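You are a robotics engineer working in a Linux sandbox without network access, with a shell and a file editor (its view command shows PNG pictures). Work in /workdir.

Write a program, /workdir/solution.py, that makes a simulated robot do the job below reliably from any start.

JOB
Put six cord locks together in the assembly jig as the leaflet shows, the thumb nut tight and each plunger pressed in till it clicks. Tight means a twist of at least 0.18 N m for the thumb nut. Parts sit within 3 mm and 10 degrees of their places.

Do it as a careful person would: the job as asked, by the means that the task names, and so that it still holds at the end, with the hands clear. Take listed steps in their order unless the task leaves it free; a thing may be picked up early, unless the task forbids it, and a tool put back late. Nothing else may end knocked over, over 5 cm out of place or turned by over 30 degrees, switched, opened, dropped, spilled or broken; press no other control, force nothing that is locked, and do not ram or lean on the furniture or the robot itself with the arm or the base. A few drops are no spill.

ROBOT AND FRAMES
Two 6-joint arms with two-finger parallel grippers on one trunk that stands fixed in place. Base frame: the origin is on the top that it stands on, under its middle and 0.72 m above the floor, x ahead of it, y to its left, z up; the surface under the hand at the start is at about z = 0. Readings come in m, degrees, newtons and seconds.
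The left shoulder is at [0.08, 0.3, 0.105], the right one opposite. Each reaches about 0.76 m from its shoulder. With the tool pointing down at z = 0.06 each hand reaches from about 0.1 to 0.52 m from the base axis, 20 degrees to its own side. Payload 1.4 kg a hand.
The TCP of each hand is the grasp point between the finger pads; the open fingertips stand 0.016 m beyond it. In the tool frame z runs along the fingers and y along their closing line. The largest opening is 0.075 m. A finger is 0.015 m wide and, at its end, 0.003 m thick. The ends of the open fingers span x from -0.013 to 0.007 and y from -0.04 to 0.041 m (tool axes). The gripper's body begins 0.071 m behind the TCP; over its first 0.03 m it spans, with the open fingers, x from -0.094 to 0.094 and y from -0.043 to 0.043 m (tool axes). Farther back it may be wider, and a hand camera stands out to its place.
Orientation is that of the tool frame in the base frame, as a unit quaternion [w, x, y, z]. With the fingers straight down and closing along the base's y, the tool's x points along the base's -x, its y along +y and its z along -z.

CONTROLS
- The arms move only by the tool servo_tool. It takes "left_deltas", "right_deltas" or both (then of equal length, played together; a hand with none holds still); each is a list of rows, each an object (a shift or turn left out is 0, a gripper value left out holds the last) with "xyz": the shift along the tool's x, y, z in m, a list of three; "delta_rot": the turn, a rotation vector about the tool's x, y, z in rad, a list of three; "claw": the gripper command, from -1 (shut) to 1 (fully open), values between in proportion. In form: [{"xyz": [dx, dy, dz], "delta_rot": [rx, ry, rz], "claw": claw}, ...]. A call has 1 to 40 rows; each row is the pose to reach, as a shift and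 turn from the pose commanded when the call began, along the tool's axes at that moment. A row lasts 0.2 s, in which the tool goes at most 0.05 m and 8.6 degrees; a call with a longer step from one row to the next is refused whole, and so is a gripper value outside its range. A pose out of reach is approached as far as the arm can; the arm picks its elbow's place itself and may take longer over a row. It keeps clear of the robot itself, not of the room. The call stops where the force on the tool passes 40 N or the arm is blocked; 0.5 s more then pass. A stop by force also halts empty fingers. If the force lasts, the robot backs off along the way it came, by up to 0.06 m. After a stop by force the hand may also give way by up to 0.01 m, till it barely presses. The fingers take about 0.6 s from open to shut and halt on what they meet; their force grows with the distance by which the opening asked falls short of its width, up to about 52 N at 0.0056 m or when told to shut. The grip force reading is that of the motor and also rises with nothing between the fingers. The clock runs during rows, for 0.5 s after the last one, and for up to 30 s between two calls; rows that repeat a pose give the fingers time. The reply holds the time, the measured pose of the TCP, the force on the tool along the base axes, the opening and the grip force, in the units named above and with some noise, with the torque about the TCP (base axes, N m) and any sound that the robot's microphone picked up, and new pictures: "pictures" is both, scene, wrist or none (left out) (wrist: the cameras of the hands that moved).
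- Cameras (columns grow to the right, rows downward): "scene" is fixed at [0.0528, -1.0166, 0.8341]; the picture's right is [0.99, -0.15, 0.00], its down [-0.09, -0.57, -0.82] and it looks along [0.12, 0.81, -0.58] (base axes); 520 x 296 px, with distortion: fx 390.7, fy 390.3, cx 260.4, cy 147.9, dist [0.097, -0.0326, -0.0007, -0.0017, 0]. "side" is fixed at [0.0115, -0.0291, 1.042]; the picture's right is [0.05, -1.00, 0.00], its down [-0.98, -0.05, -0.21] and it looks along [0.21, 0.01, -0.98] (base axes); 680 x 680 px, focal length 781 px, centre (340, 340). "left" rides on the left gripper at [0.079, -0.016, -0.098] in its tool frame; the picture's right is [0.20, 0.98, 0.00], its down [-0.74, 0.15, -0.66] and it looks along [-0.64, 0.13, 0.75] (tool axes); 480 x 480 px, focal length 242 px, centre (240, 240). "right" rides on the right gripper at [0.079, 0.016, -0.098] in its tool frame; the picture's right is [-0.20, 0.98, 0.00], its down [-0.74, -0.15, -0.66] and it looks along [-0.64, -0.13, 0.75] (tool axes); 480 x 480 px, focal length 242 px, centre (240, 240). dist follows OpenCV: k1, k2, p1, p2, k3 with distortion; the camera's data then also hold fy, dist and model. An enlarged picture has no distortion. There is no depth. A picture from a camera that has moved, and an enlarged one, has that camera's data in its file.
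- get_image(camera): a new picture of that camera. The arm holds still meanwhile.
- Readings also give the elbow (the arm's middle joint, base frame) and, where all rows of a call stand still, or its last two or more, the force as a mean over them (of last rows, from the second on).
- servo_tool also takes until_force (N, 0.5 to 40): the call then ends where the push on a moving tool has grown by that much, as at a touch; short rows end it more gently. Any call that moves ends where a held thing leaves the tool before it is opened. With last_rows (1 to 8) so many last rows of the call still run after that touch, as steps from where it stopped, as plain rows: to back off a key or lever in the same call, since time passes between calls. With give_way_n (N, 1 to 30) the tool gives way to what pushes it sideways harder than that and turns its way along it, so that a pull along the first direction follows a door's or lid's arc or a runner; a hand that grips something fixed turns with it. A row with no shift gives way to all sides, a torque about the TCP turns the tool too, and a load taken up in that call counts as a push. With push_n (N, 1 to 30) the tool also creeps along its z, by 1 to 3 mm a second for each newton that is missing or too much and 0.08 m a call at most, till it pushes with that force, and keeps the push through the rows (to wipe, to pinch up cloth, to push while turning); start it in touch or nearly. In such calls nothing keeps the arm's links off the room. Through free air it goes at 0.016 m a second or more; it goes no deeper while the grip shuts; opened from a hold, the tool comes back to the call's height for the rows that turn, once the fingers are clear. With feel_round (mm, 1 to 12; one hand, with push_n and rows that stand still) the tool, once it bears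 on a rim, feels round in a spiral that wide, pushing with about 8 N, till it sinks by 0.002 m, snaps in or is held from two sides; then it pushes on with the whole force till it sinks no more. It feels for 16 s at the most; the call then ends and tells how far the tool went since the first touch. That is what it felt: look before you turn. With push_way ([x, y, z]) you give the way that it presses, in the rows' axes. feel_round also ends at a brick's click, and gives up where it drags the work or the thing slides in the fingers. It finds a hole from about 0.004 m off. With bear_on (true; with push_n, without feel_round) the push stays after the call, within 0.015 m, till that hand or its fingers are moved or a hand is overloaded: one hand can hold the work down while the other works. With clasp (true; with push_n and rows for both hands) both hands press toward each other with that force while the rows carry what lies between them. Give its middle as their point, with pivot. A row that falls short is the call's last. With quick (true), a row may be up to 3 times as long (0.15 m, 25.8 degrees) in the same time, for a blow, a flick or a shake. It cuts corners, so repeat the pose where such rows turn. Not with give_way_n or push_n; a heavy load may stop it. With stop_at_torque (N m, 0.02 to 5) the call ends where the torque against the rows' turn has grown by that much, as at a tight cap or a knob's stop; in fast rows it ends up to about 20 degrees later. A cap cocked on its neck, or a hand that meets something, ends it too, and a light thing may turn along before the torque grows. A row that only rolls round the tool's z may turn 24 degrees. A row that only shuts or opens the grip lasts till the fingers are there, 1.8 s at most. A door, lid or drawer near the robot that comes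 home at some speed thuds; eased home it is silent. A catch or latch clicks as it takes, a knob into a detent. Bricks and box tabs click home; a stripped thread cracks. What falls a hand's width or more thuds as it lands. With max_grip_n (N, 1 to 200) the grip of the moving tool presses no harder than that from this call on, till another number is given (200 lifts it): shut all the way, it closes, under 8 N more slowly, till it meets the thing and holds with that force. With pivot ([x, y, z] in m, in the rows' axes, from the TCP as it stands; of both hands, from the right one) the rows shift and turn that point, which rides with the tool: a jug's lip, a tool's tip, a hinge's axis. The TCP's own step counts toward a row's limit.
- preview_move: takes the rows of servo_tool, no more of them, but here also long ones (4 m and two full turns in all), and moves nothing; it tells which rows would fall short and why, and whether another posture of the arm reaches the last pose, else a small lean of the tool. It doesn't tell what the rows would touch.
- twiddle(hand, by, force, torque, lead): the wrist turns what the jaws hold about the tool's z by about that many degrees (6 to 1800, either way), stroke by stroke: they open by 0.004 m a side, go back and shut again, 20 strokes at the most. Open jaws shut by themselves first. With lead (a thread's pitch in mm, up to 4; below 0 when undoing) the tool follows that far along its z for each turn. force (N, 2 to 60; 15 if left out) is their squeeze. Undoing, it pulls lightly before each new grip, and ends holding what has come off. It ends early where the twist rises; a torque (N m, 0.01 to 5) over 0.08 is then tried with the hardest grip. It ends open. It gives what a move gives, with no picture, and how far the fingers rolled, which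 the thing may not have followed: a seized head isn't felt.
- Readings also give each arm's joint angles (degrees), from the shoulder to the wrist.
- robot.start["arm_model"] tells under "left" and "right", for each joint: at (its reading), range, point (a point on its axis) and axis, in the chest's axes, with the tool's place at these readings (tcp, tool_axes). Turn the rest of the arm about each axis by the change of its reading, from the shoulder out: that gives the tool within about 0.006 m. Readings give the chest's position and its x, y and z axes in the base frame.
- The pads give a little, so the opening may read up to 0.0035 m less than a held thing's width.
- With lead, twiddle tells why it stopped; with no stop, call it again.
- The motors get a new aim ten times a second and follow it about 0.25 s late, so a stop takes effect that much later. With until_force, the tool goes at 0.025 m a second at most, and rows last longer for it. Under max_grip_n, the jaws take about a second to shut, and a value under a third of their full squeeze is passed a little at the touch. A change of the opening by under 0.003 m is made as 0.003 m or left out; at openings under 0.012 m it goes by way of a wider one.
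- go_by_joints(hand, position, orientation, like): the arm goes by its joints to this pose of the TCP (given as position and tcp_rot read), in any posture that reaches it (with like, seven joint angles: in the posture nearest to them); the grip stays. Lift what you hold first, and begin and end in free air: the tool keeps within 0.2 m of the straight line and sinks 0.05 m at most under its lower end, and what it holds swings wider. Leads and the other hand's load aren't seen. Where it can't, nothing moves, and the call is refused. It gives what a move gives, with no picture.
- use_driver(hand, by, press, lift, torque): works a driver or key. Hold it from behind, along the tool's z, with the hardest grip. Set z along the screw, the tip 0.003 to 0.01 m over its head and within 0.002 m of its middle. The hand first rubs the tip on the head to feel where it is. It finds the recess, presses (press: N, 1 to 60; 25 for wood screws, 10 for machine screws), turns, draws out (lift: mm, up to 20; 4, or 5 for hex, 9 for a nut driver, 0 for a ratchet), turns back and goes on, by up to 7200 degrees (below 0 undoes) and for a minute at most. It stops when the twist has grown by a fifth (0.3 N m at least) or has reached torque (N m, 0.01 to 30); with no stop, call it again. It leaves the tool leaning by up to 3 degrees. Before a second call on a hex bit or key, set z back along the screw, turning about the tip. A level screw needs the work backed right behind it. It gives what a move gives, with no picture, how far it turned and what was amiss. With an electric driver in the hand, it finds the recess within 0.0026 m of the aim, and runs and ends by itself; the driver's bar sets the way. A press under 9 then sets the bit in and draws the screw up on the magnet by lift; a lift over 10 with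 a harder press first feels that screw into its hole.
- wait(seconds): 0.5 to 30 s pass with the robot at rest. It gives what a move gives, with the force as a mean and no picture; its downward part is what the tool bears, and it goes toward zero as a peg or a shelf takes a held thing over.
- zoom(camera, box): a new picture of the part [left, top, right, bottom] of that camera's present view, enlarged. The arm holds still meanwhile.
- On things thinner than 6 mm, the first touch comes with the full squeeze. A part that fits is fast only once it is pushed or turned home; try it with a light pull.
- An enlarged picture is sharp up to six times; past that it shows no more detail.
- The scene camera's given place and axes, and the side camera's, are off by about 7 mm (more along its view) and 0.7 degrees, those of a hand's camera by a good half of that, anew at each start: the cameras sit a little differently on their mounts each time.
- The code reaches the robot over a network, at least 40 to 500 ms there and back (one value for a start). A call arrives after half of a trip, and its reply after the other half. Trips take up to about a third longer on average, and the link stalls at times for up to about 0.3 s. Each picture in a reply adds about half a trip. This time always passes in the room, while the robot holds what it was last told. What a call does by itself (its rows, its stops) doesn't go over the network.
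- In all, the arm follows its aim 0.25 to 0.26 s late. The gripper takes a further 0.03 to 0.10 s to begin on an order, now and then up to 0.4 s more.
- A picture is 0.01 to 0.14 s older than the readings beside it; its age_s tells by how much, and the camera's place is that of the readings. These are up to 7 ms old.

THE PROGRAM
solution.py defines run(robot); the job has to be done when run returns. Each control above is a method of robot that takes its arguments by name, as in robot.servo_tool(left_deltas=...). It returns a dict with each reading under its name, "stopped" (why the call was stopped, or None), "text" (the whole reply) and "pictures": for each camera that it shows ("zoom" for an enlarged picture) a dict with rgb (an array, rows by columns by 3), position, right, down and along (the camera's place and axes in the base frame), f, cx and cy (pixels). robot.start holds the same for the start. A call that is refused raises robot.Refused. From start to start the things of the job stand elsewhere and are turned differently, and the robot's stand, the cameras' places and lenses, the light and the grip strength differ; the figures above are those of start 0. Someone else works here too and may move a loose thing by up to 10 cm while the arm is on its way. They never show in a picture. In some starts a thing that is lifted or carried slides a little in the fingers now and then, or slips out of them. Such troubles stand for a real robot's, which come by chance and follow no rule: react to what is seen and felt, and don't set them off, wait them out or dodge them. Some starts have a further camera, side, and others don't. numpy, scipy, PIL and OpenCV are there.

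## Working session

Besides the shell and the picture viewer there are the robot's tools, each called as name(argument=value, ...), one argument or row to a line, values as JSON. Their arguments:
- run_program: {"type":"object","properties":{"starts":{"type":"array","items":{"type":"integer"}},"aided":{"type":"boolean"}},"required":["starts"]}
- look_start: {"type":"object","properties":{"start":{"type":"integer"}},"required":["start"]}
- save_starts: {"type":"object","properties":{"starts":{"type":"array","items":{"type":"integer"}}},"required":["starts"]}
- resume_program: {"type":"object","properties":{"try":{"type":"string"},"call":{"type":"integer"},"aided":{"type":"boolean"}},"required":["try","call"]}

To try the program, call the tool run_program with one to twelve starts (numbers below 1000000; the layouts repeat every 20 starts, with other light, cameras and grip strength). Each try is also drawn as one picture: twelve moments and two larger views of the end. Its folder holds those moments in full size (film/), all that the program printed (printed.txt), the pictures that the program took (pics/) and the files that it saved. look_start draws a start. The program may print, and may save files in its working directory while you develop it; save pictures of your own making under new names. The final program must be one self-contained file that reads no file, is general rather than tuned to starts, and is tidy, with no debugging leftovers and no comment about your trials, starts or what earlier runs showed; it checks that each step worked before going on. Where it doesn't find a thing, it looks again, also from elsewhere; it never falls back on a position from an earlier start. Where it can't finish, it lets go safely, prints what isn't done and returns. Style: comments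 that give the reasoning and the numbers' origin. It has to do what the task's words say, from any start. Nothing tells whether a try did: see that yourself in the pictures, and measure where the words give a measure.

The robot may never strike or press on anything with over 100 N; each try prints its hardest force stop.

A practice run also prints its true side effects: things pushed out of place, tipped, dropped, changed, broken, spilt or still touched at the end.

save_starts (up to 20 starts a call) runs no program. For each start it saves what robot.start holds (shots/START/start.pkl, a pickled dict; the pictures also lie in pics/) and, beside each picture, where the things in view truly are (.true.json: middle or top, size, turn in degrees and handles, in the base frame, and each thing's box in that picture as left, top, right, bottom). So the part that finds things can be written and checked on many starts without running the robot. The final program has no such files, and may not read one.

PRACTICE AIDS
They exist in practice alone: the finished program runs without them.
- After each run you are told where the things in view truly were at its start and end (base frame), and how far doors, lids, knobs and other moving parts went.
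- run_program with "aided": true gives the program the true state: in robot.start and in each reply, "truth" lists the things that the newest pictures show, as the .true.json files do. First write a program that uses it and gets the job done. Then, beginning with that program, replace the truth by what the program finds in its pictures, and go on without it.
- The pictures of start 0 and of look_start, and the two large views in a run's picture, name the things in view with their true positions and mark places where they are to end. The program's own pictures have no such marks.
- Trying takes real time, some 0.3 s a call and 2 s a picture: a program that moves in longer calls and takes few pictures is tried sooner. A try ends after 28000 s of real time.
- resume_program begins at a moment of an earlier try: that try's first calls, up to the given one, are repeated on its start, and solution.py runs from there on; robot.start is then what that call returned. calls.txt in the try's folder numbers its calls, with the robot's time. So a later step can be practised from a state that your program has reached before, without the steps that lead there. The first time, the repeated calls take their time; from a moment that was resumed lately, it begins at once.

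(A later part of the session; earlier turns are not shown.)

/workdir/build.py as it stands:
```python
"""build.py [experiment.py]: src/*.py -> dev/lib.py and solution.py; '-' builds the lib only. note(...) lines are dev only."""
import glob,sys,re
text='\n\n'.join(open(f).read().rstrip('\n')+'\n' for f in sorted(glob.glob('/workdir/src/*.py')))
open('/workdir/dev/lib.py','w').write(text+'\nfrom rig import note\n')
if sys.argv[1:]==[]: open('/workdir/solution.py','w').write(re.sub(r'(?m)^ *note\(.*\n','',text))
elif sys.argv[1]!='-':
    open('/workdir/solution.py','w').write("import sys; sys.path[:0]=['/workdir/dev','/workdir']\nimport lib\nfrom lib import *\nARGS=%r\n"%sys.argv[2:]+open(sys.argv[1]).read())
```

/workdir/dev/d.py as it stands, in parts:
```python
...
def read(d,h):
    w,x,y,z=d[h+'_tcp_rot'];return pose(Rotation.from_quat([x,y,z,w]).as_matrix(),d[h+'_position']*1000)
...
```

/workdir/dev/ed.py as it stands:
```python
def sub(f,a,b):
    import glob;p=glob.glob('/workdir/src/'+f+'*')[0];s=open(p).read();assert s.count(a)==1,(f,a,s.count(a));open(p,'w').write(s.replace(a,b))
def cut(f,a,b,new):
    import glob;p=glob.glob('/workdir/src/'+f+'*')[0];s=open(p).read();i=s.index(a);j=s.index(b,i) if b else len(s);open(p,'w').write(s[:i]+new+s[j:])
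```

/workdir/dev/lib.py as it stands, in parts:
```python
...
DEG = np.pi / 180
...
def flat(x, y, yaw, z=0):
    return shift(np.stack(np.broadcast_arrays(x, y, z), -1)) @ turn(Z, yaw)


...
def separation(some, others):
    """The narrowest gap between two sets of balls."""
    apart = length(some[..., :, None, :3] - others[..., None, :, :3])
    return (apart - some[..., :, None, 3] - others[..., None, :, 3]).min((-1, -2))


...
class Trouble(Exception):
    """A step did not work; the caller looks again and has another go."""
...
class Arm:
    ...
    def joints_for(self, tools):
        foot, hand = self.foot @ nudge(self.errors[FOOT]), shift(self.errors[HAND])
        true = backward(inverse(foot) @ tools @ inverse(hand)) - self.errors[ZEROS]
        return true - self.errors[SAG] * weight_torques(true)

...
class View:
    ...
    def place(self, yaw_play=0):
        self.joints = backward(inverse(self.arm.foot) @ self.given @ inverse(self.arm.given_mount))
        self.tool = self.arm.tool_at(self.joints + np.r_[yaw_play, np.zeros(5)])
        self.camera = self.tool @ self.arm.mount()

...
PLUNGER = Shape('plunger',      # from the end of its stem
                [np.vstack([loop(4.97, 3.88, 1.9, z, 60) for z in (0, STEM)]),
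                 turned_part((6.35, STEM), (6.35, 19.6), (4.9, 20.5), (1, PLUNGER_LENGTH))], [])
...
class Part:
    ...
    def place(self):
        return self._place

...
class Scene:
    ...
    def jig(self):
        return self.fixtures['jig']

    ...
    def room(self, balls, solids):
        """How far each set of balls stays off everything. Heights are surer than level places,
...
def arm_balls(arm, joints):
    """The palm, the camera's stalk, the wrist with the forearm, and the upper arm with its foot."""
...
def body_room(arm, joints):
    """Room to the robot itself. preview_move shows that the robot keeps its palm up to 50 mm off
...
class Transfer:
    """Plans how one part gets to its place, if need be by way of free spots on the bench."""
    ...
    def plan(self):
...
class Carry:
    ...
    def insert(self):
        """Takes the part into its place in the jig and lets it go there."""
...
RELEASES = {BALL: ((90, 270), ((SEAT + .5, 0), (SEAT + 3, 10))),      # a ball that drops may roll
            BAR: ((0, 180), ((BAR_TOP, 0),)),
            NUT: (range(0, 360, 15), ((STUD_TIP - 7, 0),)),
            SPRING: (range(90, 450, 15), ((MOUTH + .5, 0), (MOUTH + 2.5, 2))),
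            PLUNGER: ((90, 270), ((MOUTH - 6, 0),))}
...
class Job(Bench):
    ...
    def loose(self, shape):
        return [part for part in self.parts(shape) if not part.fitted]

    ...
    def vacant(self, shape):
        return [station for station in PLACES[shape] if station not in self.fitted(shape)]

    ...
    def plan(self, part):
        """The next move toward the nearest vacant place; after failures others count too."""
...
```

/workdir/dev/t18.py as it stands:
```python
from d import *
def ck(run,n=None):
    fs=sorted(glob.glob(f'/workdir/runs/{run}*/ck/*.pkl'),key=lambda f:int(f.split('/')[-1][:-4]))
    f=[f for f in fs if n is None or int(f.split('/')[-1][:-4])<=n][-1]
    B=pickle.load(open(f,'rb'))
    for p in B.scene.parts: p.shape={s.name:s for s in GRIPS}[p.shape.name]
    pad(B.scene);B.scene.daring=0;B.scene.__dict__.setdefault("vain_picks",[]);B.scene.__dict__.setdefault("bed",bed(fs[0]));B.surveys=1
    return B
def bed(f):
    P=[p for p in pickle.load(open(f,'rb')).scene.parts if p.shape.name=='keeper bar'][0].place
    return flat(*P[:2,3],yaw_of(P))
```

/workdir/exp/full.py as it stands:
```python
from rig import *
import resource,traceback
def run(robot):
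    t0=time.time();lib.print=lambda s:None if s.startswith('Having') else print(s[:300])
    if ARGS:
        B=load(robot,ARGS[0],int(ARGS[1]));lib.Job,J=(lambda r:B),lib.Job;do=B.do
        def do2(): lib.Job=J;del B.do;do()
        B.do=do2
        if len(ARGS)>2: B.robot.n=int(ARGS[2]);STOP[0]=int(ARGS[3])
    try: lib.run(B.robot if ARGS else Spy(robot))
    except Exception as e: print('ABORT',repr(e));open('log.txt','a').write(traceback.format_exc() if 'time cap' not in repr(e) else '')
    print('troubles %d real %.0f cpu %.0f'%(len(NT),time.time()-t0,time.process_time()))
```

```bash
cd /workdir && cat src/k_*.py
```

```text
# ---------------------------------------------------------------------------------------------
# Looking round the bench
# ---------------------------------------------------------------------------------------------

# Postures of the left arm (the right one mirrors them) from which its half of the bench is seen
# from several sides. In them and between them it stays 95 mm above the bench and off the stands.
SURVEY = np.array([
    [8, -30, 38, -14, 20, -60], [-42, -10, 34, -6, 28, -74], [-4, -24, 36, -8, 26, -80],
    [-10, 22, 4, -24, 36, -90], [-42, 20, 0, -10, 42, -106], [-56, 40, -38, -6, 8, -52],
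    [-74, -2, 24, -8, 10, -54], [-68, -27, 27, -14, 4, 100], [-18, -22, 38, -14, -20, 62],
    [4, -12, 40, -44, -42, 108], [-58, -4, 22, -26, -18, 94], [-34, 38, -38, -6, -8, 110],
    [2, 24, -6, -10, -40, 88], [12, 18, -2, -14, -14, 80]]) * DEG


def fit_bar(views, blues, place, reach):
    """Moves the bar's pose so that its rims lie on the edges within so many pixels, in all views."""
    matches = []
    for view, blue in zip(views, blues):
        points, normals, _ = BAR.edges(view, place)
        pixels = view.pixels(carry(place, points))
        offsets, rise = steepest_rise(-smooth(blue, reach / 8), pixels, normals, reach)
        seen = pixels + offsets[:, None] * normals
        good = (rise > .8 / (reach + 8)) & (sample(view.open_part(3), seen) == 1)
        good &= (abs(points[:, :2]) > [17, 137]).any(1)
        matches.append((view, points[good], seen[good], normals[good]))

    def misfits(six):
        return np.concatenate([((view.pixels(carry(place @ nudge(six), points)) - seen) * normals).sum(1)
                               for view, points, seen, normals in matches]) / (reach / 4)

    return place @ nudge(solve(misfits, np.zeros(6), np.zeros(6), np.r_[[10 * DEG] * 3, 10, 10, 10], 5))


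def find_bar(views):
    """It mostly lies flat on the bench, but after a fall it may lie aslant on other things."""
    blues, found = [blueness(view) for view in views], []
    for height in (BAR_HEIGHT, BAR_TOP):
        blue = top_view(views, blues, map_points(2, height))
        found.append((*best_rectangle(blue, 1 - blue, 2, *np.ptp(BAR.points, axis=0)[:2]), height))
    if max(found)[0] < .2:
        raise Trouble("the keeper bar isn't to be seen")
    place = flat(*max(found)[1:])
    for reach in (24, 16, 12, 8, 5, 3):
        place = fit_bar(views, blues, place, reach)
    place = shift(1.7 * Z) @ place      # the full blue ends a little inside the far rims
    note('barfit', np.array(found)[:, 0], origin(place), place[2, :2] / DEG, yaw_of(place) / DEG)
    if carry(place, BAR.points)[:, 2].max() < BAR_HEIGHT + 3:
        return flat(*place[:2, 3], yaw_of(place), BAR_HEIGHT)
    return place


def specks(unlike):
    """How far each small spot stands out from what is around it. The mat shows through a spring."""
    rise = cv2.morphologyEx(smooth(np.minimum(unlike, .3), 1.8), cv2.MORPH_TOPHAT, np.ones((15, 15)))
    return cv2.dilate(rise * (rise == cv2.dilate(rise, disc(9))), disc(3))


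class Bench:
    """The two arms and what they know of the bench. One arm works while the other is parked."""

    def __init__(self, robot):
        self.robot = robot
        self.arms = [Arm(robot, hand) for hand in SIDE]
        self.calibration = self.scene = None
        self.surveys = 0
        self.stains = np.zeros(MAP_SIZE[::-1], bool)    # patches that turned out to be no part

    def make_way_for(self, arm):
        for other in self.arms:
            if other is not arm:
                self.park(other)

    def travel(self, arm, joints, gap=None, load=NO_LOAD, without=()):
        """The fingers make the way at the narrower of their present gap and the new one."""
        self.make_way_for(arm)
        if gap and gap < arm.gap - 3:
            arm.set_fingers(gap)
        arm.follow(plan_way(self.scene, self.scene.solids(without), arm, joints, arm.gap, load), gap)

    def park(self, arm):
        parked = PARKED * arm.mirror
        if abs(arm.joints - parked).max() > 4 * DEG:
            arm.follow(plan_way(self.scene, self.scene.solids(), arm, parked, arm.gap)
                       if self.scene else joint_steps(arm.joints, parked))

    def survey(self, fingertips=None):
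        """Pictures of the whole bench. Close-ups of the fingertips go into a dict, if one is given."""
        views = []
        self.surveys += 1       # each takes its close-ups from other postures than the last
        for arm in self.arms:
            self.make_way_for(None)
            for count, joints in enumerate(SURVEY * arm.mirror):
                arm.follow(joint_steps(arm.joints, joints), WIDEST, pictures='wrist')
                views.append(View(arm, arm.reply['pictures'][arm.hand]))
                if fingertips is not None and count % 2 == self.surveys % 2:
                    for side, mark in TIP_MARKS.items():
                        column, row = (views[-1].pixels(carry(views[-1].tool, mark))[0] - 40).round()
                        box = [int(edge) for edge in (column, row, column + 80, row + 80)]
                        fingertips.setdefault((arm, side), []).append(arm.view(box))
            arm.follow(joint_steps(arm.joints, PARKED * arm.mirror))
        for view in views:
            view.place()        # by the cameras' mounts as they are known now
        return views

    def get_bearings(self):
        fingertips = {}
        views = self.survey(fingertips)
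        note('SURVEY', self, views, fingertips)
        self.calibration = Calibration(self.arms, views, fingertips)
        self.calibration.fit()
        scene = Scene(self.calibration.fixtures)
        scene.add_bar(find_bar(views))
        scene.map_tall_things(views)
        self.scene = scene
        self.search(views, origin(self.arms[1].tool))
        if self.missing():      # it may have been moved meanwhile
            self.search(self.survey(), origin(scene.jig))

    def face(self, point, side):
        """Turns a hand's camera on a point, as nearly as can be from that side. Returns the arm."""
        for arm in self.arms:
            camera = arm.tool @ arm.mount()
            x, y, z = carry(inverse(camera), point)[0]
            in_picture = abs(x) < .8 * z and -.8 * z < y < -.28 * z     # clear above the fingers
            if in_picture and sight_cost(self.scene, camera[None], point, side)[0] < 10:
                return arm
        arm, joints = plan_look(self.scene, self.arms, point, side)
        self.travel(arm, joints, WIDEST)
        return arm

    def look(self, point, side=None):
        return self.face(point, side).close_up(point, 46)

    def look_round(self, point):
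        views = []
        for side in (None, *unit(np.array([[-1, 1, 1.2], [1, 1, 1.2], [1, -1, 1.2], [-1, -1, 1.2]]))):
            with suppress(Trouble):
                views.append(self.look(point, side))
        return views

    def missing(self):
        return [shape for shape, places in PLACES.items()
                if sum(part.shape is shape for part in self.scene.parts) < len(places)]

    def identify(self, point, reach):
        """The shape and pose of what lies near a point, and the share of its edges that fit.
        What shows far off the point, or on another floor than was thought, gets another look."""
        scene, found = self.scene, (None, None, 0)
        for _ in range(3):
            floor = scene.floor(point)
            # On the keeper bar, a dark part stands out from the holes only when seen aslant.
            side = unit(Z + .6 * scene.jig[:3, 1]) if floor > POST_TOP else None
            try:
                view = self.look(np.r_[point[:2], floor + 7], side)
            except Trouble:
                break
            shape, place, share = recognise(view, point, floor, reach, scene.credible)
            note('inspect', point, floor, shape and (shape.name, Part(shape, place).middle, tilt_of(place) // DEG, round(share, 2)), view=(view, shape, place))
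            # Glare on the bar, or a seated ball, can have a plunger's colour, but not half of its edges.
            if shape and not (shape is PLUNGER and share < .5 and floor > 8):
                found = shape, place, share
            sought, point = point, carry(place, shape.middle)[0] if shape else point
            if length((point - sought)[:2]) < 8 and scene.floor(point) == floor:
                break
        return found

    def inspect(self, point, reach=12):
        """Looks closely for a missing part near a point, notes it, and tells whether it was there."""
        scene = self.scene
        shape, place, share = self.identify(point, reach)
        if shape not in self.missing():
            return False
        rolled = shape is BALL and (share < .7 or tilt_of(place) > DEG)
        if rolled and (views := self.look_round(origin(place))):
            place = rolled_ball(views, origin(place))
            note('rolled', origin(place), tilt_of(place) / DEG, self.robot.near('ball', origin(place)), views=(views, BALL, place))
        part = Part(shape, scene.off_walls(shape, place))
        if any(length((part.middle - known.middle)[:2]) < 6 for known in scene.parts if known.shape is shape):
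            return False
        scene.parts.append(part)
        return True

    def inspect_all(self, spots):
        for spot in spots:
            if self.missing():
                self.inspect(spot)

    def unexplained(self, marked):
        """Points in the marked patches (a 1 mm map) that no known thing accounts for."""
        points, left = map_points(1, 0)[marked], np.zeros(marked.shape, np.uint8)
        left[marked] = beside(self.scene.solids(), points).min(1) > 2.5
        depth = smooth(cv2.distanceTransform(left, cv2.DIST_L2, 5), 1)
        return map_points(1, 0)[(depth > 1.3) & (depth == cv2.dilate(depth, disc(9)))]

    def inspect_patches(self, marked, at):
        """Goes from patch to patch, one arm's side first, as long as parts are missing."""
        marked = marked & ~self.stains
        while self.missing() and len(spots := self.unexplained(marked)):
            at = min(spots, key=lambda spot: length(spot - at) + 300 * (spot[1] * at[1] < 0))
            apart = length(map_points(1, 0) - at)
            marked &= apart > 8
            if not self.inspect(at, 10):
                self.stains |= apart < 10

    def search(self, views, near, everywhere=False):
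        """Finds what is missing, the clearest patches first. Only the mat is searched from afar, so
        the tray's pockets and the jig, from tab to tab, are looked at from close by."""
        scene, points = self.scene, map_points(1, 4)
        x, y = points[..., 0], points[..., 1]
        unlike = least_unlike_mat(views, points)
        # The bench ends just behind the mast, so what runs off the near side of the map is the floor.
        beyond = np.logical_and.accumulate((unlike > .05) & (x < 10), axis=1)
        unlike *= (cv2.dilate(beyond.astype(np.uint8), disc(5)) == 0) & (length(points) > 58)
        scene.parts = [part for part in scene.parts if part.fitted or part.shape is BAR
                       or unlike[length(points - part.middle * [1, 1, 0]) < 6].max(initial=0) > .06]
        if BAR in self.missing():
            scene.add_bar(find_bar(views))
        unlike[unlike > .95] = 0
        aside = scene.off_tall_things(points)
        off_plates = (x > 118) | (abs(abs(y) - 300) > 125)
        likely = everywhere | (x > 10) & (x < 540) & off_plates
        self.inspect_patches((unlike > .085) & (aside > 20) & likely, near)
        self.inspect_patches((specks(unlike) > (.018 if everywhere else .035)) & (aside > 3) & likely, near)
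        self.inspect_all(carry(scene.fixtures['ball tray'], np.outer(TRAY_POCKETS, Y)))
        self.inspect_all(carry(scene.jig, [[0, -150, 0], [0, 150, 0]]))
        self.inspect_patches((unlike > .07) & (aside > (-4 if everywhere else 3)) & likely, near)
        self.inspect_all(carry(scene.jig, np.outer(np.linspace(-120, 120, 16), Y)))

    def comb(self):
        """The last resort: a new search, then close-ups all over the jig, the trays and the bar."""
        self.stains[:] = False
        self.search(self.survey(), origin(self.scene.jig), everywhere=True)
        spots = map_points(20, 0).reshape(-1, 3)
        spots = spots[beside(self.scene.ledges(), spots).min(1) < 12]
        self.inspect_all(sorted(spots, key=lambda spot: spot[0] < 118))     # the arms' plates last

    def find_again(self, part):
        """Looks for a part that was set down or lost: where it should be, then everywhere."""
        self.scene.parts.remove(part)
        if part.shape is BAR or not self.inspect(part.middle, 14):
            self.search(self.survey(), part.middle)
        if part.shape not in self.missing():
            self.scene.parts[-1].failures = part.failures
```

```bash
cd /workdir && cp -r src src_bak_072 && python3 - <<'E'
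import sys
sys.path.insert(0,'dev')
from ed import sub
sub('j_','''        room[possible] = np.minimum(scene.room(balls, solids), 2 * body_room(arm, joints) - 10)
''','''        own = (2 + scene.daring / 6) * body_room(arm, joints) - 10
        room[possible] = np.minimum(scene.room(balls, solids), own)
''')
sub('j_','''        if not moves:
            raise Trouble(f'no hand can get at''','''        if not moves:
            for arm in self.arms:       # a posture close to one that was turned down may yet do
                arm.refused = []
            raise Trouble(f'no hand can get at''')
E
python3 build.py - && cat > dev/t97.py <<'E'
from t18 import *
lib.note=lambda *a,**k:None
B=ck('071_start6079',1571);S=B.scene
print([len(a.refused) for a in B.arms])
for part in B.loose(PLUNGER):
  print(part.middle,part.failures)
  for k in range(4):
    jig,(yaws,heights)=S.jig,RELEASES[PLUNGER]
    goals=[(jig@flat(0,B.vacant(PLUNGER)[0],yaw*DEG,z),c) for yaw in yaws for z,c in heights]
    T=Transfer(S,B.arms,part,goals,B.luck);t=time.time()
    try:
        m=T.plan();j=m.arm.joints_for(part.place@m.grip)[None]
        hand,cam,fore,up=arm_balls(m.arm,j)
        print('  ',S.daring,m.cost,m.last,m.arm.hand,m.width,(part.place@m.grip)[:3,2],j/DEG,body_room(m.arm,j),separation(hand,up),separation(cam,up),time.time()-t)
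        m.arm.refused.append(j[0])
    except Trouble as e: print('  ',e,time.time()-t)
E
cd dev && OMP_NUM_THREADS=1 python3 t97.py
```

```text
[0, 3]
[ 119.04 -352.79    5.83] 0
   12 26.553981890441186 False right 22.0 [-0.06  0.25 -0.97] [[-58.6  -12.83  55.03 -30.1    2.89 -16.4 ]] [3.91] [25.64] [2.1] 0.8072214126586914
   6 34.04637394940874 False right 21.0 [-0.18  0.5  -0.85] [[-62.55   5.36  48.28 -23.7    2.33 -30.42]] [5.54] [32.16] [39.33] 0.5160462856292725
   12 32.813660885199184 False right 22.0 [-0.23  0.21 -0.95] [[-48.5   -9.62  53.05 -27.61  -3.72 -28.8 ]] [3.41] [23.65] [25.23] 0.7345826625823975
   12 28.75596231678471 False right 18.0 [ 0.01  0.52 -0.86] [[-74.95   2.48  51.06 -25.51   6.32 -31.05]] [3.57] [24.29] [40.77] 0.7582745552062988
```

```bash
cd /workdir && python3 build.py exp/full.py 071_start6079 1247
```

```text
(no output)
```

resume_program(
  try="071_start6079",
  call=1247,
)

```text
start 6079: the program ran to its end; ended at 2425 s after 463 calls; force stops 0; side effects: none; picture: runs/073_start6079/film.png
truly, at the start (base frame, m): keeper bar middle [0.419, 0.113, 0.006], turned -92.0 degrees; cord lock ball middle [0.488, -0.126, 0.01], turned 115.0 degrees; small spring middle [0.479, 0.02, 0.005], turned -12.0 degrees; cord lock ball middle [0.159, 0.04, 0.01], turned -174.0 degrees; cord lock ball middle [0.323, -0.156, 0.01], turned -102.0 degrees; small spring middle [0.396, -0.074, 0.005], turned -110.0 degrees; cord lock ball middle [0.247, 0.223, 0.01], turned 14.0 degrees; small spring middle [0.302, -0.267, 0.005], turned 90.0 degrees; cord lock ball middle [0.268, -0.264, 0.01], turned 0.0 degrees; small spring middle [0.135, -0.152, 0.005], turned 175.0 degrees; cord lock ball middle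 [0.441, -0.076, 0.01], turned -111.0 degrees; small spring middle [0.329, -0.317, 0.005], turned 174.0 degrees; thumb nut middle [0.23, -0.189, 0.008], turned -105.0 degrees; loose plunger middle [0.488, -0.201, 0.006], turned -130.0 degrees; loose plunger middle [0.179, -0.326, 0.006], turned 171.0 degrees; loose plunger middle [0.31, -0.202, 0.006], turned -176.0 degrees
truly, at the end (base frame, m): keeper bar middle [0.27, -0.078, 0.024], turned -90.0 degrees; cord lock ball middle [0.27, -0.182, 0.019], turned 89.0 degrees; small spring middle [0.27, -0.005, 0.016], turned 45.0 degrees; cord lock ball middle [0.27, 0.027, 0.019], turned -90.0 degrees; cord lock ball middle [0.27, -0.15, 0.019], turned -90.0 degrees; small spring middle [0.27, -0.037, 0.016], turned -162.0 degrees; cord lock ball middle [0.27, -0.036, 0.019], turned -91.0 degrees; small spring middle [0.27, -0.15, 0.016], turned 76.0 degrees; cord lock ball middle [0.27, -0.005, 0.019], turned 88.0 degrees; small spring middle [0.271, -0.12, 0.016], turned -173.0 degrees; cord lock ball middle [0.27, -0.118, 0.019], turned -92.0 degrees; thumb nut middle [0.27, -0.078, 0.038], turned -20.0 degrees; loose plunger middle [0.27, -0.036, 0.032], turned -91.0 degrees; loose plunger middle [0.27, -0.183, 0.032], turned 90.0 degrees; loose plunger middle [0.27, 0.027, 0.032], turned -88.0 degrees; loose plunger middle [0.27, -0.15, 0.032], turned 90.0 degrees
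All six cord locks are put together.
troubles 3 real 607 cpu 52
```

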